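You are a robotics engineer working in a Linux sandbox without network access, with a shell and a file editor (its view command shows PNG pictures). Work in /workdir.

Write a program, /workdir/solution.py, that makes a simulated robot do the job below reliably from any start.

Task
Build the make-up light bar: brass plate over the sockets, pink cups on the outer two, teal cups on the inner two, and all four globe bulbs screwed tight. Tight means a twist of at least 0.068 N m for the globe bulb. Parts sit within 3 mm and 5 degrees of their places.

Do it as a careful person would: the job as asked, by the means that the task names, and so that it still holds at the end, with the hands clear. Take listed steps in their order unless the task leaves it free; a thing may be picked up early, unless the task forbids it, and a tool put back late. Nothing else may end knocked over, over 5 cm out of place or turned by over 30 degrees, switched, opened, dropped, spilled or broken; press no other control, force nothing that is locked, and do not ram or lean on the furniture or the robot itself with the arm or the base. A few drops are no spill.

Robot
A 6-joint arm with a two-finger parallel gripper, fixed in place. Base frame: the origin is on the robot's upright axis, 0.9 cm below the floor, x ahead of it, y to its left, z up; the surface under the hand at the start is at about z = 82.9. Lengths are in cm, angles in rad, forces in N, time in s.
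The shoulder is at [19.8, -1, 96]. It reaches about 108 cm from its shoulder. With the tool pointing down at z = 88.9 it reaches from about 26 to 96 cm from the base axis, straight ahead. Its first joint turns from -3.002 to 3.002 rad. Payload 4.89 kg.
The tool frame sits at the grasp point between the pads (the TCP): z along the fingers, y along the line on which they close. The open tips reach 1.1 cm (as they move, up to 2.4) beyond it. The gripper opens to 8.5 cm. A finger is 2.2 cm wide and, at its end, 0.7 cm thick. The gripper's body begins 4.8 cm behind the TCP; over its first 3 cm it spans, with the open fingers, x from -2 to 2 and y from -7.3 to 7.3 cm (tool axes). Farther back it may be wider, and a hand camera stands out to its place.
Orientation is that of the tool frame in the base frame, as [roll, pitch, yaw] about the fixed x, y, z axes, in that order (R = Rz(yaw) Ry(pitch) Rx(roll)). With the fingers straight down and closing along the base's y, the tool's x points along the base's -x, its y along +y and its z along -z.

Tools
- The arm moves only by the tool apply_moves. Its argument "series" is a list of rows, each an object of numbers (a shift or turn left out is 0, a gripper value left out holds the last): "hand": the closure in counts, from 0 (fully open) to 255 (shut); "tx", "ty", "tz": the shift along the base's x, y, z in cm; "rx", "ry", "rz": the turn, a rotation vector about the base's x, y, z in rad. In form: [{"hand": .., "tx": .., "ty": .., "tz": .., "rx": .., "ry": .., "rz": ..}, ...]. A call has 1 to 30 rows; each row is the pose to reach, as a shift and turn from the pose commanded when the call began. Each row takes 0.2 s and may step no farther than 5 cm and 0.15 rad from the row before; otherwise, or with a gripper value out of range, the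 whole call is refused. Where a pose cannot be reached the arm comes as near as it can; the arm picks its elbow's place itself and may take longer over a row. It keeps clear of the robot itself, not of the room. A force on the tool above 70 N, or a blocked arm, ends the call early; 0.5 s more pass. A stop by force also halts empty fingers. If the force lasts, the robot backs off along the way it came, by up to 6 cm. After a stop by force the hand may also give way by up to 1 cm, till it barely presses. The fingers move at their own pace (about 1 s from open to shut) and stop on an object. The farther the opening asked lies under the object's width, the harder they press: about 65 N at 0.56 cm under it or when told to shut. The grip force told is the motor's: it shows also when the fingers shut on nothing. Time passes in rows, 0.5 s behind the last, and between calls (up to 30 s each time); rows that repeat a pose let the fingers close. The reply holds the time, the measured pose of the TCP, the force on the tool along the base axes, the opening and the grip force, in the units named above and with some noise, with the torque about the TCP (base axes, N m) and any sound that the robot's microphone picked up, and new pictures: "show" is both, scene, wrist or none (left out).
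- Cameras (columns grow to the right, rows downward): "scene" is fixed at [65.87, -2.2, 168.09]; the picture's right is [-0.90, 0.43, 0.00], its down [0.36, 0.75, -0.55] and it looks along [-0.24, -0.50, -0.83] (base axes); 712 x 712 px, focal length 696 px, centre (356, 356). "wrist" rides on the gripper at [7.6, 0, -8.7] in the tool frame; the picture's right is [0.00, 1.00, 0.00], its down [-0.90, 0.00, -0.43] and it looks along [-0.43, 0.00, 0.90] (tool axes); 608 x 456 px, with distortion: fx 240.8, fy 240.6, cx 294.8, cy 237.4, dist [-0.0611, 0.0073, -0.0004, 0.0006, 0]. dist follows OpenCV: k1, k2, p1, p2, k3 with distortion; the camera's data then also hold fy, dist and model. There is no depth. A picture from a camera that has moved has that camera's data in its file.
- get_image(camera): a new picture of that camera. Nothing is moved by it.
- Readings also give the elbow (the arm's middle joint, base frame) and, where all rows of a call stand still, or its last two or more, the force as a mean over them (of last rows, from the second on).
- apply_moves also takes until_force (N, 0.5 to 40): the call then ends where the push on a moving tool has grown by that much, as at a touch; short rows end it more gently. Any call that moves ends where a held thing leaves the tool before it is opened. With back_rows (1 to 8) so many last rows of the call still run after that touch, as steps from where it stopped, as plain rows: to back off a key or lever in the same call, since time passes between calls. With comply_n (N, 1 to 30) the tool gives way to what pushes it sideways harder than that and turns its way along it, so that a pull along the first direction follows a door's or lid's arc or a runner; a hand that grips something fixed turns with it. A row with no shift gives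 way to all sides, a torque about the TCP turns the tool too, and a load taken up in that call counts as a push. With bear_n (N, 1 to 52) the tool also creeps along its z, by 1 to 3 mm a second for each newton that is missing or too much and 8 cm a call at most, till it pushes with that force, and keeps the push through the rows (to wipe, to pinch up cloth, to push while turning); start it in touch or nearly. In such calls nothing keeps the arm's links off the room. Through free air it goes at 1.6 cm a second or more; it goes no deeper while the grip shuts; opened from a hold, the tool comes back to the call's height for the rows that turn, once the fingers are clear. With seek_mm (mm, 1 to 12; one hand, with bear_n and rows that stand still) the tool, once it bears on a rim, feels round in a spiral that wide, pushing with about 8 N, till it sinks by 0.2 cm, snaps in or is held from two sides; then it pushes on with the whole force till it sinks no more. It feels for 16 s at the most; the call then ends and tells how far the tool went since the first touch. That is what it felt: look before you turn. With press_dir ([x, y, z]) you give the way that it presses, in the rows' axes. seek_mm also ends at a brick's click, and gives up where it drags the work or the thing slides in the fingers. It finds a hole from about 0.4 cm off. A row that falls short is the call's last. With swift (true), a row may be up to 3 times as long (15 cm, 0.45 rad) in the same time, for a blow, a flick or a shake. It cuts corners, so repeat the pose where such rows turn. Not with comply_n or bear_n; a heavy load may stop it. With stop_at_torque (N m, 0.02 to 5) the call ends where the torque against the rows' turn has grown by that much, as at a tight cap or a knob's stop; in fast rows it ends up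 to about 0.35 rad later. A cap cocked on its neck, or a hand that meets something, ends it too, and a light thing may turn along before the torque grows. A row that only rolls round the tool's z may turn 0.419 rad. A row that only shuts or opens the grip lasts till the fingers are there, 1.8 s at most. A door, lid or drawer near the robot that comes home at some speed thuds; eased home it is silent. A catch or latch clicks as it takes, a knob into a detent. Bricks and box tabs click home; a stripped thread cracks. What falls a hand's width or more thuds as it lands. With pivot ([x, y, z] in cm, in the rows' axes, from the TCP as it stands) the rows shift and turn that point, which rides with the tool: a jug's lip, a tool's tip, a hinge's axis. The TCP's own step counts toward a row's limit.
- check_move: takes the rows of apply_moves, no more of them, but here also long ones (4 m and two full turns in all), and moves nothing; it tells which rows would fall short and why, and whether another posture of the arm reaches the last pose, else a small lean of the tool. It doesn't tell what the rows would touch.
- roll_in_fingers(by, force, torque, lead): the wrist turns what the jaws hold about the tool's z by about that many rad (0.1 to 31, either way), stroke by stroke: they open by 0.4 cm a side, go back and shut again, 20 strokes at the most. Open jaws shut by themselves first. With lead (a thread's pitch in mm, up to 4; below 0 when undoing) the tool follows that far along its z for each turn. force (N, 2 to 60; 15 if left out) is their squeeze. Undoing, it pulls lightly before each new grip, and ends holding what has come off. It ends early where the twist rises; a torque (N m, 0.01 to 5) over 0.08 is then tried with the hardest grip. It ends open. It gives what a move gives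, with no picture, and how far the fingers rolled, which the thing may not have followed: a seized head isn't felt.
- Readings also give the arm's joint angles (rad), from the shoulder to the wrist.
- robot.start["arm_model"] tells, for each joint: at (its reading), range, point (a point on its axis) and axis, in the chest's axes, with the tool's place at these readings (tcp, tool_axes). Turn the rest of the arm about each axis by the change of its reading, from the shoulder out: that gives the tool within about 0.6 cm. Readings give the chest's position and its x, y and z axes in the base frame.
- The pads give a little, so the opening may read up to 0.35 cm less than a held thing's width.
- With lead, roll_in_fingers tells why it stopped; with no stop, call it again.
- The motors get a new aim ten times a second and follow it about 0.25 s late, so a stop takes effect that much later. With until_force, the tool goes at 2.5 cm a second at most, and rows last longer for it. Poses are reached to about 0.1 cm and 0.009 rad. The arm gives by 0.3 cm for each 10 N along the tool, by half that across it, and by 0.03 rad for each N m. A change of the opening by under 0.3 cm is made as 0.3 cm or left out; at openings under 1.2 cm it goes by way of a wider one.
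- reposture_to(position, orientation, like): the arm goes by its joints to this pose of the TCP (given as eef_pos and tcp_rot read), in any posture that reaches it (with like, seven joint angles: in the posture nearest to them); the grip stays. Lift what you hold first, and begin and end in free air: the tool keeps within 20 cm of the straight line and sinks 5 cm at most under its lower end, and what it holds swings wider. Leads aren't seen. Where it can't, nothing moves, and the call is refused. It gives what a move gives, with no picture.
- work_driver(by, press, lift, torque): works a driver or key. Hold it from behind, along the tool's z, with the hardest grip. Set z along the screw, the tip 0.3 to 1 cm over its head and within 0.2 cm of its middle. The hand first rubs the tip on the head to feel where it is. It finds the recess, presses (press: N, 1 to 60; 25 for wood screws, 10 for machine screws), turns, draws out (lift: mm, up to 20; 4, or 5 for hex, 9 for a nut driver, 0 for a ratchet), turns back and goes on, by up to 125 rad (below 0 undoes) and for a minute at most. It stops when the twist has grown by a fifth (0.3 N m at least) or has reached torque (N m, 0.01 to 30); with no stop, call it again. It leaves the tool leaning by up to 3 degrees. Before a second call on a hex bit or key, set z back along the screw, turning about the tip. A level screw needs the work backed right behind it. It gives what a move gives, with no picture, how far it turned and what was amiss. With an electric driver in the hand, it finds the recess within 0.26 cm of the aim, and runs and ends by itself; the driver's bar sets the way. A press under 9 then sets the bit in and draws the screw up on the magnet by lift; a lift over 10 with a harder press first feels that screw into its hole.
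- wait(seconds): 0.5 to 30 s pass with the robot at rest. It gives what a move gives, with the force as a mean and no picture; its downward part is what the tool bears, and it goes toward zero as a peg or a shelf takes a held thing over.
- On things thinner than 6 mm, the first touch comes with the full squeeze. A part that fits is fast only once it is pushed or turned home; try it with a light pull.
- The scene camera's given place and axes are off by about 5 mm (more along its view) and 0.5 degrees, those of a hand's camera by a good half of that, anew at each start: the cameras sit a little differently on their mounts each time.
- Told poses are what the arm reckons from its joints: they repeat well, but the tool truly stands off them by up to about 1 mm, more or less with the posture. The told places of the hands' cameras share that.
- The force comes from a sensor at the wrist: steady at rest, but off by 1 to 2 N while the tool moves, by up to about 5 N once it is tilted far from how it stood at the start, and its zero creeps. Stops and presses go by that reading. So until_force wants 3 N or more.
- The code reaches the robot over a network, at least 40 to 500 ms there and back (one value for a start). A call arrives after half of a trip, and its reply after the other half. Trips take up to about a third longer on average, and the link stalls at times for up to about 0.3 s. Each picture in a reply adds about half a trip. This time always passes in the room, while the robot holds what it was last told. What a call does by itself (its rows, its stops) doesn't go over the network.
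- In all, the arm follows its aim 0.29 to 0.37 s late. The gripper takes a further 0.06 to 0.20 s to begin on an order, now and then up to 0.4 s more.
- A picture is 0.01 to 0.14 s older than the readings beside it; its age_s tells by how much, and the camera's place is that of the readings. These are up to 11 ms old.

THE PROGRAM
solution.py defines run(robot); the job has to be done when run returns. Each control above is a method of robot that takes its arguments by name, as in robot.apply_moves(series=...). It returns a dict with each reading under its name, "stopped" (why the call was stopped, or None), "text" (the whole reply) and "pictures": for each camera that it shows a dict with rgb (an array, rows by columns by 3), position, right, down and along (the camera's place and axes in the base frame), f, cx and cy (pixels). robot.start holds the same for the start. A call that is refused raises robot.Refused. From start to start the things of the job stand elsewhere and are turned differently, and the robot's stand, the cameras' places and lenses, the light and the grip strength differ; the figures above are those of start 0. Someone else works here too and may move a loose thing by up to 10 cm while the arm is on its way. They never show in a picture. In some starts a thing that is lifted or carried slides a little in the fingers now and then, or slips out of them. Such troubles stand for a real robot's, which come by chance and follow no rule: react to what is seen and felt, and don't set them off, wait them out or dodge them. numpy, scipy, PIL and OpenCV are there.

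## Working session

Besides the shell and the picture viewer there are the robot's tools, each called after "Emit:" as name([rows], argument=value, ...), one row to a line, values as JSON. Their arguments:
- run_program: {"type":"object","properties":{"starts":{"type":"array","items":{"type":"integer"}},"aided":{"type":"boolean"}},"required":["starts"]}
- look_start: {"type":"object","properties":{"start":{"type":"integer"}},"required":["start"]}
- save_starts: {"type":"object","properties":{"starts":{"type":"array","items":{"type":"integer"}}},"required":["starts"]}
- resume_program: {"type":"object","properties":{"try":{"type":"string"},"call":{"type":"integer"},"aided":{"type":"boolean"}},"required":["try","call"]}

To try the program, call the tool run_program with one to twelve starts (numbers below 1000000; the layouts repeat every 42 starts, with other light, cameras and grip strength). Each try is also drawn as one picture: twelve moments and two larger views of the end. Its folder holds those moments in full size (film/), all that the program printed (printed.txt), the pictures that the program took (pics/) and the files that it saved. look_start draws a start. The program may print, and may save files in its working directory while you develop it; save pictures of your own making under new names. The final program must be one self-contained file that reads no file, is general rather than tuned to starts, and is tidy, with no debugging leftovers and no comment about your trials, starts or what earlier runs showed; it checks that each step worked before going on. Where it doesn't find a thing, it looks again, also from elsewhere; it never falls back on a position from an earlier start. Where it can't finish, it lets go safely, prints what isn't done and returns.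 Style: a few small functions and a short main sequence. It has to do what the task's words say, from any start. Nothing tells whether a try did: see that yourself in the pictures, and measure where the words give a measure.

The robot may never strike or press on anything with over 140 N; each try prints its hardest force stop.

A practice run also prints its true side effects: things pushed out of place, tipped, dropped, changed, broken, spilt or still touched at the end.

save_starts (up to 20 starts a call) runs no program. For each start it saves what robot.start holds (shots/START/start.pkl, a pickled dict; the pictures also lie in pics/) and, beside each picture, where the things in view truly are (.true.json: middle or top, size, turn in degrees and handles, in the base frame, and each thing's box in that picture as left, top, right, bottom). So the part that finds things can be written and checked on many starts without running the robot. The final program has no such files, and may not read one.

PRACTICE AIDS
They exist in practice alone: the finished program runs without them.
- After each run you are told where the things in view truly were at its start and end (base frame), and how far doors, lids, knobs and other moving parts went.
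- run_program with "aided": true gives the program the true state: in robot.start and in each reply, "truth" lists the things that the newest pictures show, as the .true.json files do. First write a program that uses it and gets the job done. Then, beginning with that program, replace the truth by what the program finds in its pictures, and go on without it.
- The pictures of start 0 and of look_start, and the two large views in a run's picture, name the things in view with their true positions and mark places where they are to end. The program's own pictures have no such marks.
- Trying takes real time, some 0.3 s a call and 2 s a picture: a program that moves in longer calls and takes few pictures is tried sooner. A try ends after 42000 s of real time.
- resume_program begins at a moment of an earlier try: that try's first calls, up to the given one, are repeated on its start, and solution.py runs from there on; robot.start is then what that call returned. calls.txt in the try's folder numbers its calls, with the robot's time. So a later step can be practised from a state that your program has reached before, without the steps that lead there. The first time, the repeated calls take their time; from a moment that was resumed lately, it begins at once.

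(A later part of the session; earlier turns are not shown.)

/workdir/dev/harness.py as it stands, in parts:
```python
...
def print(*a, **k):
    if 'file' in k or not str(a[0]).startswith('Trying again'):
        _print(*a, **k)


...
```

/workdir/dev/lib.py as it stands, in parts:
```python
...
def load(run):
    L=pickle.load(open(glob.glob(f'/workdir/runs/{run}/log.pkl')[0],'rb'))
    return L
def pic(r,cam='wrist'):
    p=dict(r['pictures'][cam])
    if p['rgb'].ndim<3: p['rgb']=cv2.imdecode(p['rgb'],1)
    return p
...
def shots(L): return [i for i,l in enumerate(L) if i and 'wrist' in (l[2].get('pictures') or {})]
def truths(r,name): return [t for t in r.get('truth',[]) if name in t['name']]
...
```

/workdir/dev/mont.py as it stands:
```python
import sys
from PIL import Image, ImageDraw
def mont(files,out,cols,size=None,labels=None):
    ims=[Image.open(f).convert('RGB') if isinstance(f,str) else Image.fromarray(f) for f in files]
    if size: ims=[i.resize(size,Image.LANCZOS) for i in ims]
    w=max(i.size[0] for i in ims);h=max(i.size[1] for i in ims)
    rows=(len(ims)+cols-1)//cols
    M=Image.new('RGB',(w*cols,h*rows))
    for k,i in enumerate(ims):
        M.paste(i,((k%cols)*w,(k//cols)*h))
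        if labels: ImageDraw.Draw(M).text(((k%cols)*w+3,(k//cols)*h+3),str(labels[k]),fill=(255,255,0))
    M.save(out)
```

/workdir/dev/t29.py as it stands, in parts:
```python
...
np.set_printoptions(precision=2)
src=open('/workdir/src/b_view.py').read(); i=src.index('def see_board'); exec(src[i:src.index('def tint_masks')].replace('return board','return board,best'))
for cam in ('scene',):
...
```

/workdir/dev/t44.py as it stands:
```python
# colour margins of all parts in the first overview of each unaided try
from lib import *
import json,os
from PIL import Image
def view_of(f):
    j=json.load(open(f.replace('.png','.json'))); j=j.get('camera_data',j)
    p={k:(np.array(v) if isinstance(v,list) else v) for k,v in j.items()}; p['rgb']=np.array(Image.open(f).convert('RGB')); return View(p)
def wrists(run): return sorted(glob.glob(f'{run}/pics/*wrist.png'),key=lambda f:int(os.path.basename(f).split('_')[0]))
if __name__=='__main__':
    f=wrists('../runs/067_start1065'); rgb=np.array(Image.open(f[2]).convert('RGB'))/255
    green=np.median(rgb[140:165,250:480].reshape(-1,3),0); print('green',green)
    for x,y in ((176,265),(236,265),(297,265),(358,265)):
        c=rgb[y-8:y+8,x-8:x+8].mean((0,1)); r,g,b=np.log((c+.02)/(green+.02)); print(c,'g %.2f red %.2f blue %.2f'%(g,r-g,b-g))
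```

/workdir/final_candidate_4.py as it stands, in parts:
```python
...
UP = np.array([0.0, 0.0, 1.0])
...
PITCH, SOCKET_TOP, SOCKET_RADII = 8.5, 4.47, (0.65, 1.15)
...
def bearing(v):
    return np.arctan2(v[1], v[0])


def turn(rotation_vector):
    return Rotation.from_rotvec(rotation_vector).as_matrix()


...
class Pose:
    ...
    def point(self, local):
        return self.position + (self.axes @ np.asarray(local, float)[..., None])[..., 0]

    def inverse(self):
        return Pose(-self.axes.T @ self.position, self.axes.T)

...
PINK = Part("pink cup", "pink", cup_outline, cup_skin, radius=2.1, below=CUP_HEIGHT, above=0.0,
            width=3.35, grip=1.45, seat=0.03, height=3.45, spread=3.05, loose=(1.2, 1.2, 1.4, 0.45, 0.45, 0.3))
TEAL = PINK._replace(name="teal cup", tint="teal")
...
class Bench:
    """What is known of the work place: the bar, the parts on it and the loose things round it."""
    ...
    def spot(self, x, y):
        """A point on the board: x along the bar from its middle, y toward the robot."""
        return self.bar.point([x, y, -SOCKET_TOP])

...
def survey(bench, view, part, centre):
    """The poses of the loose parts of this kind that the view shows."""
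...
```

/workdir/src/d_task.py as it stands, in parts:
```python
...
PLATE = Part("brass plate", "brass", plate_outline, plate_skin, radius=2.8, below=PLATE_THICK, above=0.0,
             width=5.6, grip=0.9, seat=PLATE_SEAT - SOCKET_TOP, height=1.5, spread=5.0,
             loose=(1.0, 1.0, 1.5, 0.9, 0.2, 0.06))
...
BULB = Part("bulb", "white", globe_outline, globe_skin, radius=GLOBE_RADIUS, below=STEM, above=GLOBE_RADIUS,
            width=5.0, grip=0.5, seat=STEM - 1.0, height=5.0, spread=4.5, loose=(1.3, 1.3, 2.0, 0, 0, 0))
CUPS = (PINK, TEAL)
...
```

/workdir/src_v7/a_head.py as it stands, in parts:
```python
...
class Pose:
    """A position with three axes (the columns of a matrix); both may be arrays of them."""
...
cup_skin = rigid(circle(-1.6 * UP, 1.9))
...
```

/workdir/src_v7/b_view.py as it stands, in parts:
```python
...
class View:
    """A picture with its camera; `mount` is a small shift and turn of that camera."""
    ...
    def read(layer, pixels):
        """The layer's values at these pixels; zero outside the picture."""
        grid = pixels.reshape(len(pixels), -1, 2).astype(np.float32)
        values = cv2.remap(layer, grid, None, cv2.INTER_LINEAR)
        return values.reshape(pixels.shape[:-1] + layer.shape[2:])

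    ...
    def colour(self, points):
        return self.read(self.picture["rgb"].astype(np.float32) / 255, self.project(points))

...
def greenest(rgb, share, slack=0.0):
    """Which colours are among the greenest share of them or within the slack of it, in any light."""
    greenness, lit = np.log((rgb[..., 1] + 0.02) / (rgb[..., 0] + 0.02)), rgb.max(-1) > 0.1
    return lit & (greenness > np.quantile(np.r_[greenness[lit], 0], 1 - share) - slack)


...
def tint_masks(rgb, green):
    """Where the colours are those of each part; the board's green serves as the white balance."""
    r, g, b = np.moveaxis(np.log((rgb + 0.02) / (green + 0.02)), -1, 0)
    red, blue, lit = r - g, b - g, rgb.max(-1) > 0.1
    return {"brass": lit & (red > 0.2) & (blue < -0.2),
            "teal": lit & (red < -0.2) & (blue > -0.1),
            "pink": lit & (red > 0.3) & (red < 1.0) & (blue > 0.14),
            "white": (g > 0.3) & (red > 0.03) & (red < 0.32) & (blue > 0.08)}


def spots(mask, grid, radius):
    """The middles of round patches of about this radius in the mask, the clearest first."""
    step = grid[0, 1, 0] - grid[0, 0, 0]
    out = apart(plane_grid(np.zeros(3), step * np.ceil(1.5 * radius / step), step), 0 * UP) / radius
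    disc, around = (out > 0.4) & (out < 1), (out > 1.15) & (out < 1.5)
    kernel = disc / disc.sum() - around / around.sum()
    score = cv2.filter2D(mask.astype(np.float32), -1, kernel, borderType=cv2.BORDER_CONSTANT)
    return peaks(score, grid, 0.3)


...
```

```bash
cd /workdir/dev && cat > t45.py <<'E'
from t44 import *
R={}
for run in sorted(glob.glob('../runs/0[3-6]*')):
    f=wrists(run)
    if len(f)<30: continue
    rgb=np.array(Image.open(f[2]).convert('RGB'))[60:270,130:560]/255
    R[run.split('start')[1]]=np.median(rgb[greenest(rgb,.3)],0)
G=np.array(list(R.values())); print(len(G),R['1065'])
for n,v in (('G',G[:,1]),('lnR/G',np.log(G[:,0]/G[:,1])),('lnB/G',np.log(G[:,2]/G[:,1]))): print(n,np.sort(v)[:4],np.quantile(v,[.16,.5,.84]),np.sort(v)[-4:])
E
python t45.py; nproc; ls ../runs/*/log.pkl | wc -l
```

```text
97 [0.616 0.643 0.455]
G [0.365 0.392 0.396 0.408] [0.463 0.529 0.566] [0.635 0.643 0.655 0.753]
lnR/G [-0.305 -0.298 -0.279 -0.278] [-0.208 -0.158 -0.097] [-0.048 -0.044 -0.031  0.026]
lnB/G [-0.478 -0.468 -0.456 -0.455] [-0.398 -0.336 -0.294] [-0.241 -0.218 -0.205 -0.175]
2
94
```

```bash
cd /workdir/dev && cat > t46.py <<'E'
from lib import *
import collections,types
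old=tint_masks
def new(rgb, green):
    r, g, b = np.moveaxis(np.log((rgb + 0.02) / (green + 0.02)), -1, 0)
    red, blue, lit, burnt = r - g, b - g, rgb.max(-1) > 0.1, rgb[..., 0] > 0.96
    return {"brass": lit & ((red > 0.2) | burnt) & (blue < -0.2),
            "teal": lit & (red < -0.2) & (blue > -0.1),
            "pink": lit & ((red > 0.3) | burnt & (rgb[...,1] < 0.85)) & (red < 1.0) & (blue > 0.14),
            "white": (g > 0.3) & (red > 0.03) & (red < 0.32) & (blue > 0.08) | (rgb[..., :2].min(-1) > 0.88) & (blue > 0.08)}
S=collections.defaultdict(list); H=collections.defaultdict(list)
for run in ('065_start1036','065_start1030','065_start1005','065_start1009','065_start245','031_start23','032_start56','037_start215'):
    L=load(run); sh=shots(L); mount=[l for l in L if l[0]=='fit'][0][1]['mount']
    rgb=pic(L[sh[1]][2])['rgb'][60:270,130:560]/255; g0=np.median(rgb[greenest(rgb,.3)],0)
    floor=truths(L[sh[1]][2],'plate')[0]['centre'][2]-.75
    cases=[]
    for i,(n,k,r) in enumerate(L):
        if n=='fit' and k['tag'] in('survey','inspect','sits') and r['quality']>.85:
            j=max(s for s in sh if s<i); pose=Pose(r['position'],r['axes'])
            T=[t for t in L[j][2]['truth'] if any(w in t['name'] for w in('plate','socket cup','globe')) and np.linalg.norm(t['centre']-pose.position)<1.8]
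            if not T: continue
            v=View(pic(L[j][2]),mount)
            part=PLATE if 'plate' in T[0]['name'] else BULB if 'globe' in T[0]['name'] else max(CUPS,key=lambda c:old(v.colour(cup_skin(pose,v.eye)),g0)[c.tint].mean())
            cases.append((part,k['tag'],v,pose))
    for G in (.4,.53,.68,.76):
        for cr,cb in ((.03,-.46),(-.16,-.34),(-.31,-.19)):
            green=G*np.exp([cr,0,cb]); b=types.SimpleNamespace(green=green,floor=floor,covers=lambda p,m=0:True); cache={}
            for part,tag,v,pose in cases:
                w=View({**v.picture,'rgb':np.clip(v.picture['rgb']*(green/g0),0,255).astype(np.uint8)},mount)
                for name,m in (('old',old),('new',new)):
                    S[part.tint,G,cr,name].append(m(w.colour(part.skin(pose,w.eye)),green)[part.tint].mean()>.2)
for t in ('brass','pink','teal','white'):
    print(t,len(S[t,.4,.03,'old']))
    for G in (.4,.53,.68,.76): print('  G',G,' | '.join('%.2f>%.2f'%(np.mean(S[t,G,cr,'old']),np.mean(S[t,G,cr,'new'])) for cr in (.03,-.16,-.31)))
E
time python t46.py
```

```text
brass 34
  G 0.4 1.00>1.00 | 1.00>1.00 | 1.00>1.00
  G 0.53 1.00>1.00 | 1.00>1.00 | 1.00>1.00
  G 0.68 1.00>1.00 | 1.00>1.00 | 1.00>1.00
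  G 0.76 1.00>1.00 | 1.00>1.00 | 1.00>1.00
pink 79
  G 0.4 1.00>1.00 | 1.00>1.00 | 1.00>1.00
  G 0.53 1.00>1.00 | 1.00>1.00 | 1.00>1.00
  G 0.68 0.97>1.00 | 1.00>1.00 | 1.00>1.00
  G 0.76 0.85>1.00 | 1.00>1.00 | 1.00>1.00
teal 86
  G 0.4 0.99>0.99 | 0.99>0.99 | 0.99>0.99
  G 0.53 0.99>0.99 | 0.99>0.99 | 0.99>0.99
  G 0.68 0.99>0.99 | 0.99>0.99 | 0.99>0.99
  G 0.76 0.99>0.99 | 0.99>0.99 | 0.99>0.99
white 288
  G 0.4 1.00>1.00 | 1.00>1.00 | 1.00>1.00
  G 0.53 0.89>1.00 | 1.00>1.00 | 1.00>1.00
  G 0.68 0.01>1.00 | 1.00>1.00 | 1.00>1.00
  G 0.76 0.00>1.00 | 0.00>1.00 | 0.00>1.00
real	0m25.463s
user	0m21.547s
sys	0m3.710s
```

```bash
cd /workdir && python - <<'E'
p='src/b_view.py'; s=open(p).read()
a=s.index('    red, blue, lit = r - g'); b=s.index('def spots(')
s=s[:a]+'''    red, blue, lit = r - g, b - g, rgb.max(-1) > 0.1
    burnt, pale = rgb[..., 0] > 0.95, rgb[..., 1] > 0.87  # an overexposed red reads too low
    return {"brass": lit & (red > 0.2) & (blue < -0.2),
            "teal": lit & (red < -0.2) & (blue > -0.1),
            "pink": (lit & (red > 0.3) & (red < 1.0) | burnt & ~pale) & (blue > 0.14),
            "white": ((g > 0.3) & (red > 0.03) & (red < 0.32) | burnt & pale) & (blue > 0.08)}


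'''+s[b:]
open(p,'w').write(s)
E
cd dev; cat > t47.py <<'E'
from lib import *
import collections
cv2.setNumThreads(1)
new=tint_masks
ns={}; exec(open('/workdir/final_candidate_4.py').read(),ns); old=ns['tint_masks']
which=sys.argv[1]; tint_masks=dict(old=old,new=new)[which]
S=collections.defaultdict(lambda:np.zeros(3,int))
for run in ('065_start1036','065_start1030','065_start1005','065_start1037','065_start245','031_start23','032_start56','037_start215'):
    L=load(run); sh=shots(L); F=[(i,l) for i,l in enumerate(L) if l[0]=='fit']; mount=F[0][1][1]['mount']
    r1=L[sh[1]][2]; rgb=pic(r1)['rgb'][60:270,130:560]/255; g0=np.median(rgb[greenest(rgb,.3)],0)
    floor=truths(r1,'plate')[0]['centre'][2]-.75; base=truths(r1,'light bar base')[0]
    b=Bench.__new__(Bench); b.floor=floor; b.placed=[]; b.bar=Pose([*base['centre'][:2],floor+SOCKET_TOP],turn(np.radians(base.get('turn',base.get('yaw',0))+180)*UP))
    pl=truths(r1,'plate')[0]['centre']; h=bearing(b.bar.position-pl)-np.pi/2; b.bar=Pose(b.bar.position,turn(h*UP))
    js=sorted({max(s for s in sh if s<i) for i,l in F if l[1]['tag']=='survey'})
    jc=next(j for j in js if b.bar.inverse().point(L[j][2]['eef_pos'])[0]>18)
    for cond in (None,(.68,.0,-.42),(.76,-.16,-.34),(.76,.03,-.46),(.38,-.31,-.19)):
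        if which=='old' and cond and cond[0]>.7: continue
        b.green=(g0 if cond is None else cond[0]*np.exp([cond[1],0,cond[2]])).astype(np.float32)
        for part,j,c,name,n in ((PLATE,js[0],b.spot(0,-9),'plate',1),(BULB,js[0],b.spot(0,-9),'globe',4),(PINK,jc,b.spot(30,-9),'socket cup',2),(TEAL,jc,b.spot(30,-9),'socket cup',2)):
            p=pic(L[j][2]); p['rgb']=np.clip(p['rgb']*(b.green/g0)+.5,0,255).astype(np.uint8)
            found=survey(b,View(p,mount),part,c)
            ok=sum(any(np.linalg.norm(t['centre']-f.position)<2.5 for t in truths(L[j][2],name)) for f in found)
            S[cond,part.tint]+=[ok,n,len(found)-ok]
for cond in dict.fromkeys(k[0] for k in S): print(which,cond,{k[1]:'%d/%d+%d'%tuple(v) for k,v in S.items() if k[0]==cond})
E
export OMP_NUM_THREADS=1 OPENBLAS_NUM_THREADS=1; time (python t47.py old > /tmp/o.txt 2>&1 & python t47.py new; wait; cat /tmp/o.txt)
```

```text
Still running in the background as job /tmp/bash_jobs.1000/2feb9f214c97 (pid 12145).
```

```bash
cd /workdir; ls; cat /tmp/bash_jobs.1000/2feb9f214c97/stdout; cat /tmp/bash_jobs.1000/2feb9f214c97/stderr; cat /tmp/bash_jobs.1000/2feb9f214c97/rc; echo; cat /tmp/o.txt; diff -r src src_v7
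```

```text
__pycache__
dev
final_candidate_1.py
final_candidate_2.py
final_candidate_3.py
final_candidate_4.py
pics
runs
shots
solution.py
src
src_v1
src_v2
src_v3
src_v4
src_v5
src_v6
src_v7
start0

old None {'brass': '8/8+0', 'white': '32/32+0', 'pink': '16/16+3', 'teal': '16/16+0'}
old (0.68, 0.0, -0.42) {'brass': '8/8+0', 'white': '32/32+0', 'pink': '16/16+0', 'teal': '16/16+0'}
old (0.38, -0.31, -0.19) {'brass': '8/8+0', 'white': '32/32+0', 'pink': '16/16+2', 'teal': '16/16+0'}
diff -r src/b_view.py src_v7/b_view.py
101d100
<     burnt, pale = rgb[..., 0] > 0.95, rgb[..., 1] > 0.87  # an overexposed red reads too low
104,105c103,104
<             "pink": (lit & (red > 0.3) & (red < 1.0) | burnt & ~pale) & (blue > 0.14),
<             "white": ((g > 0.3) & (red > 0.03) & (red < 0.32) | burnt & pale) & (blue > 0.08)}
---
>             "pink": lit & (red > 0.3) & (red < 1.0) & (blue > 0.14),
>             "white": (g > 0.3) & (red > 0.03) & (red < 0.32) & (blue > 0.08)}cat: /tmp/bash_jobs.1000/2feb9f214c97/rc: No such file or directory
```

```bash
cd /workdir; cat dev/t47.py; cat src/a_head.py src/b_view.py
```

```text
from lib import *
import collections
cv2.setNumThreads(1)
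new=tint_masks
ns={}; exec(open('/workdir/final_candidate_4.py').read(),ns); old=ns['tint_masks']
which=sys.argv[1]; tint_masks=dict(old=old,new=new)[which]
S=collections.defaultdict(lambda:np.zeros(3,int))
for run in ('065_start1036','065_start1030','065_start1005','065_start1037','065_start245','031_start23','032_start56','037_start215'):
    L=load(run); sh=shots(L); F=[(i,l) for i,l in enumerate(L) if l[0]=='fit']; mount=F[0][1][1]['mount']
    r1=L[sh[1]][2]; rgb=pic(r1)['rgb'][60:270,130:560]/255; g0=np.median(rgb[greenest(rgb,.3)],0)
    floor=truths(r1,'plate')[0]['centre'][2]-.75; base=truths(r1,'light bar base')[0]
    b=Bench.__new__(Bench); b.floor=floor; b.placed=[]; b.bar=Pose([*base['centre'][:2],floor+SOCKET_TOP],turn(np.radians(base.get('turn',base.get('yaw',0))+180)*UP))
    pl=truths(r1,'plate')[0]['centre']; h=bearing(b.bar.position-pl)-np.pi/2; b.bar=Pose(b.bar.position,turn(h*UP))
    js=sorted({max(s for s in sh if s<i) for i,l in F if l[1]['tag']=='survey'})
    jc=next(j for j in js if b.bar.inverse().point(L[j][2]['eef_pos'])[0]>18)
    for cond in (None,(.68,.0,-.42),(.76,-.16,-.34),(.76,.03,-.46),(.38,-.31,-.19)):
        if which=='old' and cond and cond[0]>.7: continue
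        b.green=(g0 if cond is None else cond[0]*np.exp([cond[1],0,cond[2]])).astype(np.float32)
        for part,j,c,name,n in ((PLATE,js[0],b.spot(0,-9),'plate',1),(BULB,js[0],b.spot(0,-9),'globe',4),(PINK,jc,b.spot(30,-9),'socket cup',2),(TEAL,jc,b.spot(30,-9),'socket cup',2)):
            p=pic(L[j][2]); p['rgb']=np.clip(p['rgb']*(b.green/g0)+.5,0,255).astype(np.uint8)
            found=survey(b,View(p,mount),part,c)
            ok=sum(any(np.linalg.norm(t['centre']-f.position)<2.5 for t in truths(L[j][2],name)) for f in found)
            S[cond,part.tint]+=[ok,n,len(found)-ok]
for cond in dict.fromkeys(k[0] for k in S): print(which,cond,{k[1]:'%d/%d+%d'%tuple(v) for k,v in S.items() if k[0]==cond})
"""Builds the make-up light bar: brass plate, pink and teal cups, four bulbs screwed tight.

Lengths are in cm, angles in rad. A pose is a position and a 3 x 3 matrix of axes.
"""
from collections import namedtuple

import cv2
import numpy as np
from scipy.optimize import least_squares
from scipy.spatial.transform import Rotation

UP = np.array([0.0, 0.0, 1.0])
RNG = np.random.default_rng(0)

# The kit's nominal measures; heights count from the top of its board.
BOARD_SIZE, BOARD_Z = (55.0, 25.0), 82.9 + 1.2  # its rough height in the base frame: table and thickness
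PITCH, SOCKET_TOP, SOCKET_RADII = 8.5, 4.47, (0.65, 1.15)
PLATE_SIZE, PLATE_THICK, PLATE_SEAT, HOLE_RADIUS = (34.0, 5.6), 1.5, 2.5, 1.24
CUP_HEIGHT, CUP_RADII, CUP_FOOT = 2.0, (1.2, 1.7), (1.2, 2.12)
CUP_SKIRT = ((1.1, 1.68), (1.7, 2.17))  # depth, radius
HOLDER_TOP = 2.2
CUP_LIES, BULB_LIES = 1.83, 1.17  # the axis' tilt when lying on the side
GLOBE_RADIUS, STEM, STEM_STEPS = 2.5, 5.4, ((2.9, 3.6, 0.89), (4.1, 5.2, 0.56))  # from, to, radius
THREAD, LEAD, TIGHT = 6 * np.pi, 0.254, 0.068

# The robot's measures: the wrist lies behind the TCP, beside the arm's plane and off the forearm's end.
WRIST_BACK, WRIST_ASIDE, WRIST_LINK, WRIST_RANGE, ARM_LENGTH = 24.2, 13.4, 10.0, 2.9, 81.7
WIDE_OPEN, PLAY = 8.5, 1.4  # the fingers' full opening, and how much wider than a part they open
WORK_RANGE = (45.0, 92.0)  # from the base's axis


class Trouble(Exception):
    """A step did not work out."""


# ---------------------------------------------------------------- geometry

def unit(v):
    return v / np.linalg.norm(v, axis=-1, keepdims=True)


def level(heading):
    """The level direction at this angle from the base's x."""
    return np.stack([np.cos(heading), np.sin(heading), 0 * heading], -1)


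def bearing(v):
    return np.arctan2(v[1], v[0])


def turn(rotation_vector):
    return Rotation.from_rotvec(rotation_vector).as_matrix()


def wrap(angle):
    return (angle + np.pi) % (2 * np.pi) - np.pi


def apart(a, b):
    """The distance between points as seen from above."""
    return np.linalg.norm(a[..., :2] - b[..., :2], axis=-1)


class Pose:
    """A position with three axes (the columns of a matrix); both may be arrays of them."""

    def __init__(self, position, axes=np.eye(3)):
        self.position, self.axes = np.asarray(position, float), axes

    def __matmul__(self, other):
        return Pose(self.point(other.position), self.axes @ other.axes)

    def __add__(self, shift):
        return Pose(self.position + shift, self.axes)

    def point(self, local):
        return self.position + (self.axes @ np.asarray(local, float)[..., None])[..., 0]

    def inverse(self):
        return Pose(-self.axes.T @ self.position, self.axes.T)

    def at_height(self, z):
        return self + (z - self.position[2]) * UP

    def heading(self):
        return bearing(self.axes[:, 0])

    def tilt(self):
        return np.arccos(np.clip(self.axes[2, 2], -1, 1))


def downward(heading, lean=0.0):
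    """Tool axes with the fingers down and the camera toward the heading, leaning that way."""
    x = level(heading)
    return turn(lean * np.cross(UP, x)) @ np.column_stack([x, np.cross(x, UP), -UP])


def aimed(point, heading, lean, distance):
    """The tool pose whose fingers point at the point from this distance."""
    return Pose(point, downward(heading, lean)) @ Pose(-distance * UP)


def circle(centre, radius, axis=UP, count=32):
    """A circle as short strokes (..., count, 2, 3)."""
    u = unit(np.cross(axis, [0.6, 0.8, 0.0]))
    v = np.cross(axis, u)
    angle = (np.arange(count)[:, None] * 2 * np.pi / count + [-0.01, 0.01])[..., None]
    centre, u, v = (a[..., None, None, :] for a in (centre, radius * u, radius * v))
    return centre + u * np.cos(angle) + v * np.sin(angle)


def near_half(depth, radius, count):
    """The half of a ring round z that lies toward x."""
    ring = circle(-depth * UP, radius, count=2 * count)
    return ring[ring[:, 0, 0] > 0]


def line(start, end, count):
    return np.linspace(start, end, count)[:, None] + np.outer([-0.01, 0.01], unit(np.subtract(end, start)))


def rigid(*strokes):
    """The outline of a thing whose edges are these strokes in its own frame."""
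    strokes = np.concatenate(strokes)

    def outline(pose, eye):
        points = strokes.reshape(-1, 3) @ np.swapaxes(pose.axes, -1, -2) + pose.position[..., None, :]
        return points.reshape(points.shape[:-2] + strokes.shape)
    return outline


def turned(*strokes):
    """The outline of a thing that is round about its z; the strokes are those seen from its x."""
    def outline(pose, eye):
        z = pose.axes[..., 2]
        y = unit(np.cross(z, eye - pose.position))
        return rigid(*strokes)(Pose(pose.position, np.stack([np.cross(y, z), y, z], -1)), eye)
    return outline


def cup_outline(pose, eye):
    """A cup's edges as they show from above its rim or from under its skirt; edge on, it has none."""
    side = (unit(eye - pose.point(-UP)) * pose.axes[..., 2]).sum(-1)[..., None, None, None]
    return np.select([side > 0.2, side < -0.2], [cup_top_outline(pose, eye), cup_foot_outline(pose, eye)])


def cup_halo(pose, eye):
    """A ring that shows just outside a cup, however that lies."""
    middle = pose.point(-UP)
    return circle(middle, 2.7, unit(middle - eye))


def globe_outline(pose, eye):
    ray = pose.position - eye
    shrink = 1 - GLOBE_RADIUS ** 2 / (ray * ray).sum(-1, keepdims=True)
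    return circle(eye + ray * shrink, GLOBE_RADIUS * np.sqrt(shrink), unit(ray), 64)


def stem_outline(pose, eye):
    """A bulb's neck and base; strokes that the globe hides get no length."""
    strokes = bare_stem_outline(pose, eye)
    starts = strokes[..., :1, :]
    aside = np.cross(unit(starts - eye), (pose.position - eye)[..., None, None, :])
    return np.where(np.linalg.norm(aside, axis=-1, keepdims=True) < GLOBE_RADIUS + 0.1, starts, strokes)


ROW = np.outer(np.arange(4) - 1.5, [PITCH, 0, 0])
socket_outline = rigid(*(circle(0 * UP, r) for r in SOCKET_RADII))
plate_outline = rigid(*(circle(hole, HOLE_RADIUS) for hole in ROW),
                      *(line([-16, y, 0], [16, y, 0], 24) for y in (-PLATE_SIZE[1] / 2, PLATE_SIZE[1] / 2)))
cup_top_outline = turned(*(circle(0 * UP, r) for r in CUP_RADII), *(near_half(*ring, 16) for ring in CUP_SKIRT))
cup_foot_outline = turned(*(circle(-CUP_HEIGHT * UP, r, count=40) for r in CUP_FOOT), near_half(0, CUP_RADII[1], 16))
bare_stem_outline = turned(*(near_half(end, r, 8) for _, end, r in STEM_STEPS),
                           *(line([0, y, -start], [0, y, -end], 5) for start, end, r in STEM_STEPS for y in (-r, r)))
plate_skin = rigid(*(line([-16, y, 0], [16, y, 0], 17) for y in (-1.8, 1.8)))
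cup_skin = rigid(circle(-1.6 * UP, 1.9))
globe_skin = rigid(circle(0 * UP, 1.5))


# ---------------------------------------------------------------- pictures

class View:
    """A picture with its camera; `mount` is a small shift and turn of that camera."""

    def __init__(self, picture, mount=np.zeros(6)):
        self.picture = picture
        told = np.array([picture[k] for k in ("right", "down", "along")], float)
        self.eye = picture["position"] + mount[:3] @ told
        self.axes = turn(mount[3:]) @ told
        self.edge_fields = {}

    def project(self, points):
        p = self.picture
        local = ((points - self.eye) @ self.axes.T).astype(np.float32)
        depth = np.maximum(local[..., 2], 0.1)
        x, y = local[..., 0] / depth, local[..., 1] / depth
        k1, k2, p1, p2 = map(float, p.get("dist", np.zeros(5))[:4])
        r = np.minimum(x * x + y * y, 4)
        gain = 1 + r * (k1 + r * k2)
        return np.stack([p["cx"] + p["f"] * (x * gain + 2 * p1 * x * y + p2 * (r + 2 * x * x)),
                         p["cy"] + p.get("fy", p["f"]) * (y * gain + p1 * (r + 2 * y * y) + 2 * p2 * x * y)], -1)

    @staticmethod
    def read(layer, pixels):
        """The layer's values at these pixels; zero outside the picture."""
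        grid = pixels.reshape(len(pixels), -1, 2).astype(np.float32)
        values = cv2.remap(layer, grid, None, cv2.INTER_LINEAR)
        return values.reshape(pixels.shape[:-1] + layer.shape[2:])

    def shows(self, point):
        """Whether the point lies well inside the hand camera's picture, above the fingers."""
        column, row = self.project(point)
        return 30 < column < 578 and 25 < row < 270

    def ray_axes(self, point):
        """Axes whose z runs from the camera to the point and whose x is the picture's right."""
        z = unit(point - self.eye)
        y = unit(np.cross(z, self.axes[0]))
        return np.column_stack([np.cross(y, z), y, z])

    def colour(self, points):
        return self.read(self.picture["rgb"].astype(np.float32) / 255, self.project(points))

    def edges(self, blur):
        """Edge strength against its surroundings, as a vector at twice the gradient's angle."""
        if blur not in self.edge_fields:
            image = cv2.GaussianBlur(self.picture["rgb"].astype(np.float32), (0, 0), blur)
            gy, gx = np.gradient(image, axis=(0, 1))
            energy = (gx * gx + gy * gy).sum(-1) + 1e-6
            around = cv2.GaussianBlur(energy, (0, 0), 2.5 * blur) + (4 / blur) ** 2
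            field = np.dstack([(gx * gx - gy * gy).sum(-1), (2 * gx * gy).sum(-1)])
            self.edge_fields[blur] = field / np.sqrt(energy * around)[..., None]
        return self.edge_fields[blur]

    def match(self, strokes, blur=0.8):
        """How well each stroke lies on an edge: about 1 on a clear one, 0 on none."""
        ends = self.project(strokes)
        edge = self.read(self.edges(blur), ends.mean(-2))
        dx, dy = np.moveaxis(ends[..., 1, :] - ends[..., 0, :], -1, 0)
        along = edge[..., 0] * (dy * dy - dx * dx) - edge[..., 1] * 2 * dx * dy
        return np.maximum(along / (dx * dx + dy * dy + 1e-9), 0)


def greenest(rgb, share, slack=0.0):
    """Which colours are among the greenest share of them or within the slack of it, in any light."""
    greenness, lit = np.log((rgb[..., 1] + 0.02) / (rgb[..., 0] + 0.02)), rgb.max(-1) > 0.1
    return lit & (greenness > np.quantile(np.r_[greenness[lit], 0], 1 - share) - slack)


def plane_grid(centre, reach, step):
    """Points (rows along y, columns along x) of a level square round the centre."""
    x, y = np.meshgrid(*[np.arange(-reach, reach + step / 2, step)] * 2)
    return centre + np.dstack([x, y, 0 * x])


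def see_board(view):
    """The green board's middle, within the arm's working range, and the way that it lies; or None."""
    grid = plane_grid(BOARD_Z * UP, 124, 1.0)
    possible = (apart(grid, 0 * UP) > WORK_RANGE[0]) & (apart(grid, 0 * UP) < WORK_RANGE[1])
    rgb = view.colour(grid)
    green = (greenest(rgb, 0.03, slack=0.15) & (rgb[..., 1] > 1.1 * rgb[..., 2])).astype(np.float32)
    patch = plane_grid(np.zeros(3), 38, 1.0)
    board, best = None, 0.25
    for heading in np.radians(np.arange(0, 180, 2)):
        beyond = np.maximum(abs(patch @ level(heading)) - BOARD_SIZE[0] / 2,
                            abs(patch @ level(heading + np.pi / 2)) - BOARD_SIZE[1] / 2)
        inside, border, around = beyond < 0, (beyond > -3) & (beyond < 0), (beyond > 0) & (beyond < 4)
        kernel = (inside / inside.sum() + border / border.sum()) / 2 - around / around.sum()
        score = cv2.filter2D(green, -1, kernel, borderType=cv2.BORDER_CONSTANT) * possible
        if score.max() > best:
            board, best = Pose(grid.reshape(-1, 3)[score.argmax()], turn(heading * UP)), score.max()
    return board


def tint_masks(rgb, green):
    """Where the colours are those of each part; the board's green serves as the white balance."""
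    r, g, b = np.moveaxis(np.log((rgb + 0.02) / (green + 0.02)), -1, 0)
    red, blue, lit = r - g, b - g, rgb.max(-1) > 0.1
    burnt, pale = rgb[..., 0] > 0.95, rgb[..., 1] > 0.87  # an overexposed red reads too low
    return {"brass": lit & (red > 0.2) & (blue < -0.2),
            "teal": lit & (red < -0.2) & (blue > -0.1),
            "pink": (lit & (red > 0.3) & (red < 1.0) | burnt & ~pale) & (blue > 0.14),
            "white": ((g > 0.3) & (red > 0.03) & (red < 0.32) | burnt & pale) & (blue > 0.08)}


def spots(mask, grid, radius):
    """The middles of round patches of about this radius in the mask, the clearest first."""
    step = grid[0, 1, 0] - grid[0, 0, 0]
    out = apart(plane_grid(np.zeros(3), step * np.ceil(1.5 * radius / step), step), 0 * UP) / radius
    disc, around = (out > 0.4) & (out < 1), (out > 1.15) & (out < 1.5)
    kernel = disc / disc.sum() - around / around.sum()
    score = cv2.filter2D(mask.astype(np.float32), -1, kernel, borderType=cv2.BORDER_CONSTANT)
    return peaks(score, grid, 0.3)


def fit(views, outline, guess, reach, along=None):
    """The pose near the guess whose outline lies best on the views' edges, and how well it does.

    reach: how far to search, as shifts along and turns about the axes `along` (the guess's own).
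    """
    along = guess.axes if along is None else along

    def posed(change):
        return Pose(guess.position + change[..., :3] @ along.T, turn(change[..., 3:] @ along.T) @ guess.axes)

    reach = np.array(reach, float)
    pool = reach * RNG.uniform(-1, 1, (3000, 6)) * RNG.uniform(0, 1, (3000, 1)) ** 0.5
    for blur in [2.5] * 3 + [1.5] * 4 + [0.9] * 9:
        poses = posed(pool)
        score = np.mean([view.match(outline(poses, view.eye), blur).mean(-1) for view in views], 0)
        best = pool[np.argsort(-score)[:30]]
        a, b, c = best[RNG.integers(30, size=(3, 400))]
        children = a + (b - c) * RNG.uniform(0, 1, (400, 1)) + reach * RNG.normal(0, 0.01 * blur, (400, 6))
        pool = np.vstack([best, np.clip(children, -reach, reach)])
    return posed(best[:8].mean(0)), score.max()


def peaks(score, grid, floor):
    """The places of the score's local maxima, best first."""
    top = (score >= cv2.dilate(score, np.ones((11, 11)))) & (score > floor)
    return grid[top][np.argsort(-score[top])][:40]


def rows_among(points):
    """Each set of four points that stand in a line at the sockets' pitch."""
    for i, end in enumerate(points):
        for start in points[:i]:
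            row = np.linspace(start, end, 4)
            gaps = apart(row[:, None], points).min(1)
            if abs(apart(start, end) / (3 * PITCH) - 1) < 0.15 and gaps.max() < 0.45:
                yield row


def row_pose(view, row, heading):
    """The pose of a row, at the distance that its pitch tells and with its x about the heading."""
    middle = view.eye + (row.mean(0) - view.eye) * 3 * PITCH / apart(row[0], row[3])
    return Pose(middle, turn((heading + wrap(2 * (bearing(row[3] - row[0]) - heading)) / 2) * UP))


def bores(view, centre, reach):
    """Places near the centre, at its height, that show a dark bore in a white ring."""
    grid = plane_grid(centre, reach, 0.1)
    blue = view.colour(grid)[..., 2].copy()
    ring = cv2.circle(np.zeros((19, 19), np.uint8), (9, 9), 9, 1)
    return peaks(cv2.erode(blue, ring) - cv2.blur(blue, (7, 7)), grid, 0.08)


def see_socket(view, guess, reach):
    """The middle of the socket's top near the guess, taken at the guess's height, or None."""
    for spot in bores(view, guess, reach + 1)[:1]:
        pose, quality = fit([view], socket_outline, Pose(spot), (0.25, 0.25, 0, 0, 0, 0))
        if quality > 0.35:
            return pose.position
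    return None
```

```bash
cd /workdir; ps aux | grep -E "t47|python" | head; nproc; cat src/c_arm.py
```

```text
agent    12323  0.0  0.0   4320  2656 ?        S    18:25   0:00 grep -E t47|python
2

# ---------------------------------------------------------------- the arm

Posture = namedtuple("Posture", "stretch roll")


class Arm:
    """Moves the tool to absolute poses and keeps track of the pose last commanded."""

    def __init__(self, robot):
        self.robot, self.reply = robot, robot.start
        self.foot = np.add(robot.start["chest position"], robot.start["arm_model"]["point"][0])
        self.aim = self.tool
        self.mount = np.zeros(6)

    @property
    def tool(self):
        return Pose(self.reply["eef_pos"], Rotation.from_euler("xyz", self.reply["tcp_rot"]).as_matrix())

    def facing(self, point):
        """The heading from the point to the robot."""
        return bearing(self.foot - point)

    def posture(self, pose):
        """How far the arm is stretched and its last joint turned at this pose of the tool."""
        wrist = pose.point([0, 0, -WRIST_BACK]) - self.foot
        across = level(bearing(wrist) + np.arccos(min(WRIST_ASIDE / np.hypot(*wrist[:2]), 1)))
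        link = unit(np.cross(across, pose.axes[:, 2]))
        return Posture(np.linalg.norm(wrist + WRIST_LINK * link - WRIST_ASIDE * across), -bearing(link @ pose.axes))

    def roll_to(self, pose):
        return self.posture(pose).roll - self.posture(self.aim).roll

    def way_to(self, pose):
        return np.r_[pose.position - self.aim.position, Rotation.from_matrix(pose.axes @ self.aim.axes.T).as_rotvec()]

    def share_gone(self, way):
        """How much of the way the tool has gone; a turn of 0.1 rad weighs as much as 1 cm."""
        went = self.way_to(self.tool)
        went[5] = way[5] / 2 + wrap(went[5] - way[5] / 2)
        weighted = way * np.repeat([1, 100], 3)
        return went @ weighted / max(way @ weighted, 1e-9)

    def send(self, way, count, opening=None, rest=0, **options):
        """Go the way (a shift and a turn) in so many rows; tells whether it was stopped."""
        rows = [as_row(way * min(i / count, 1), opening) for i in range(1, count + rest + 1)]
        try:
            self.reply = self.robot.apply_moves(series=rows, **options)
        except self.robot.Refused as refusal:
            raise Trouble(f"a move was refused ({refusal})") from refusal
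        stopped = bool(self.reply["stopped"])
        if stopped:
            way = way * self.share_gone(way)
        self.aim = Pose(self.aim.position + way[:3], turn(way[3:]) @ self.aim.axes)
        if "bear_n" in options or np.linalg.norm(self.way_to(self.tool)[:3]) > 0.3:
            self.aim = self.tool
        return stopped

    def move(self, pose, opening=None, step=4.0, **options):
        """Go straight to the pose, turning the way round that the wrist allows."""
        if abs(self.roll_to(pose)) > 2.2:
            halfway = self.aim.axes @ turn(self.roll_to(pose) / 2 * UP)
            self.move(Pose((self.aim.position + pose.position) / 2, halfway), opening, step)
        way = self.way_to(pose)
        count = np.ceil(max(np.linalg.norm(way[:3]) / step, np.linalg.norm(way[3:]) / 0.14, 1))
        stopped = self.send(way, int(min(count, 28)), opening, **options)
        if "until_force" not in options and np.linalg.norm(pose.position - self.tool.position) > 0.5:
            raise Trouble(self.reply["stopped"] or "the hand did not get where it was sent")
        return stopped

    def hover(self, pose, opening=None, step=4.0):
        """Go to a pose in free air, or a little inward of it if the arm's reach ends before it."""
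        try:
            self.move(pose, opening, step)
        except Trouble:
            if self.reply["stopped"]:
                raise
            self.move(pose + 4 * level(self.facing(pose.position)), opening, step)

    def feel_to(self, pose, force=5.0):
        """Go gently toward the pose; tells whether something was touched on the way."""
        return self.move(pose, step=0.3, until_force=force)

    def swing_toward(self, point):
        """Turn the whole arm a little toward the point, which takes its elbow away from the stand."""
        axes = turn(np.clip(wrap(self.facing(point) - self.facing(self.aim.position)), -0.3, 0.3) * UP)
        self.move(Pose(self.foot, axes) @ (self.aim + -self.foot))

    def grip(self, opening):
        self.send(np.zeros(6), 1, opening, rest=2)

    def holds(self, width=None):
        """Whether the fingers press on something, of this width if one is given."""
        return self.reply["gripper_force"] > 5 and (width is None or abs(self.reply["width"] - width) < 0.25)

    def look(self, pose=None, opening=None):
        """The hand camera's view from the pose, once the arm is still."""
        self.move(pose or self.aim, opening, rest=2, show="wrist")
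        return View(self.reply["pictures"]["wrist"], self.mount)

    def reaches(self, pose):
        """Whether the tool can take the pose, with some reach and some turn of the wrist to spare."""
        stretch, roll = self.posture(pose)
        if stretch > ARM_LENGTH - 2 or abs(roll) > WRIST_RANGE:
            return False
        unrolled = Pose(pose.position, pose.axes @ turn(-self.roll_to(pose) * UP))
        return "would fall short" not in self.robot.check_move(series=[as_row(self.way_to(unrolled))])

    def view_of(self, point, offset, heading=None):
        """A view with the point at this offset from the tool, which leans to reach; else None."""
        for lean in (0, 0.2, 0.35, 0.5, 0.6, 0.75):
            axes = downward(self.facing(point) if heading is None or lean else heading, lean)
            pose = Pose(point - axes @ offset, axes)
            if self.reaches(pose):
                return self.look(pose, WIDE_OPEN)
        return None


def as_row(way, opening=None):
    row = dict(zip(("tx", "ty", "tz", "rx", "ry", "rz"), map(float, way)))
    if opening is not None:
        row["hand"] = float(np.clip(255 * (1 - opening / WIDE_OPEN), 0, 255))
    return row
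```

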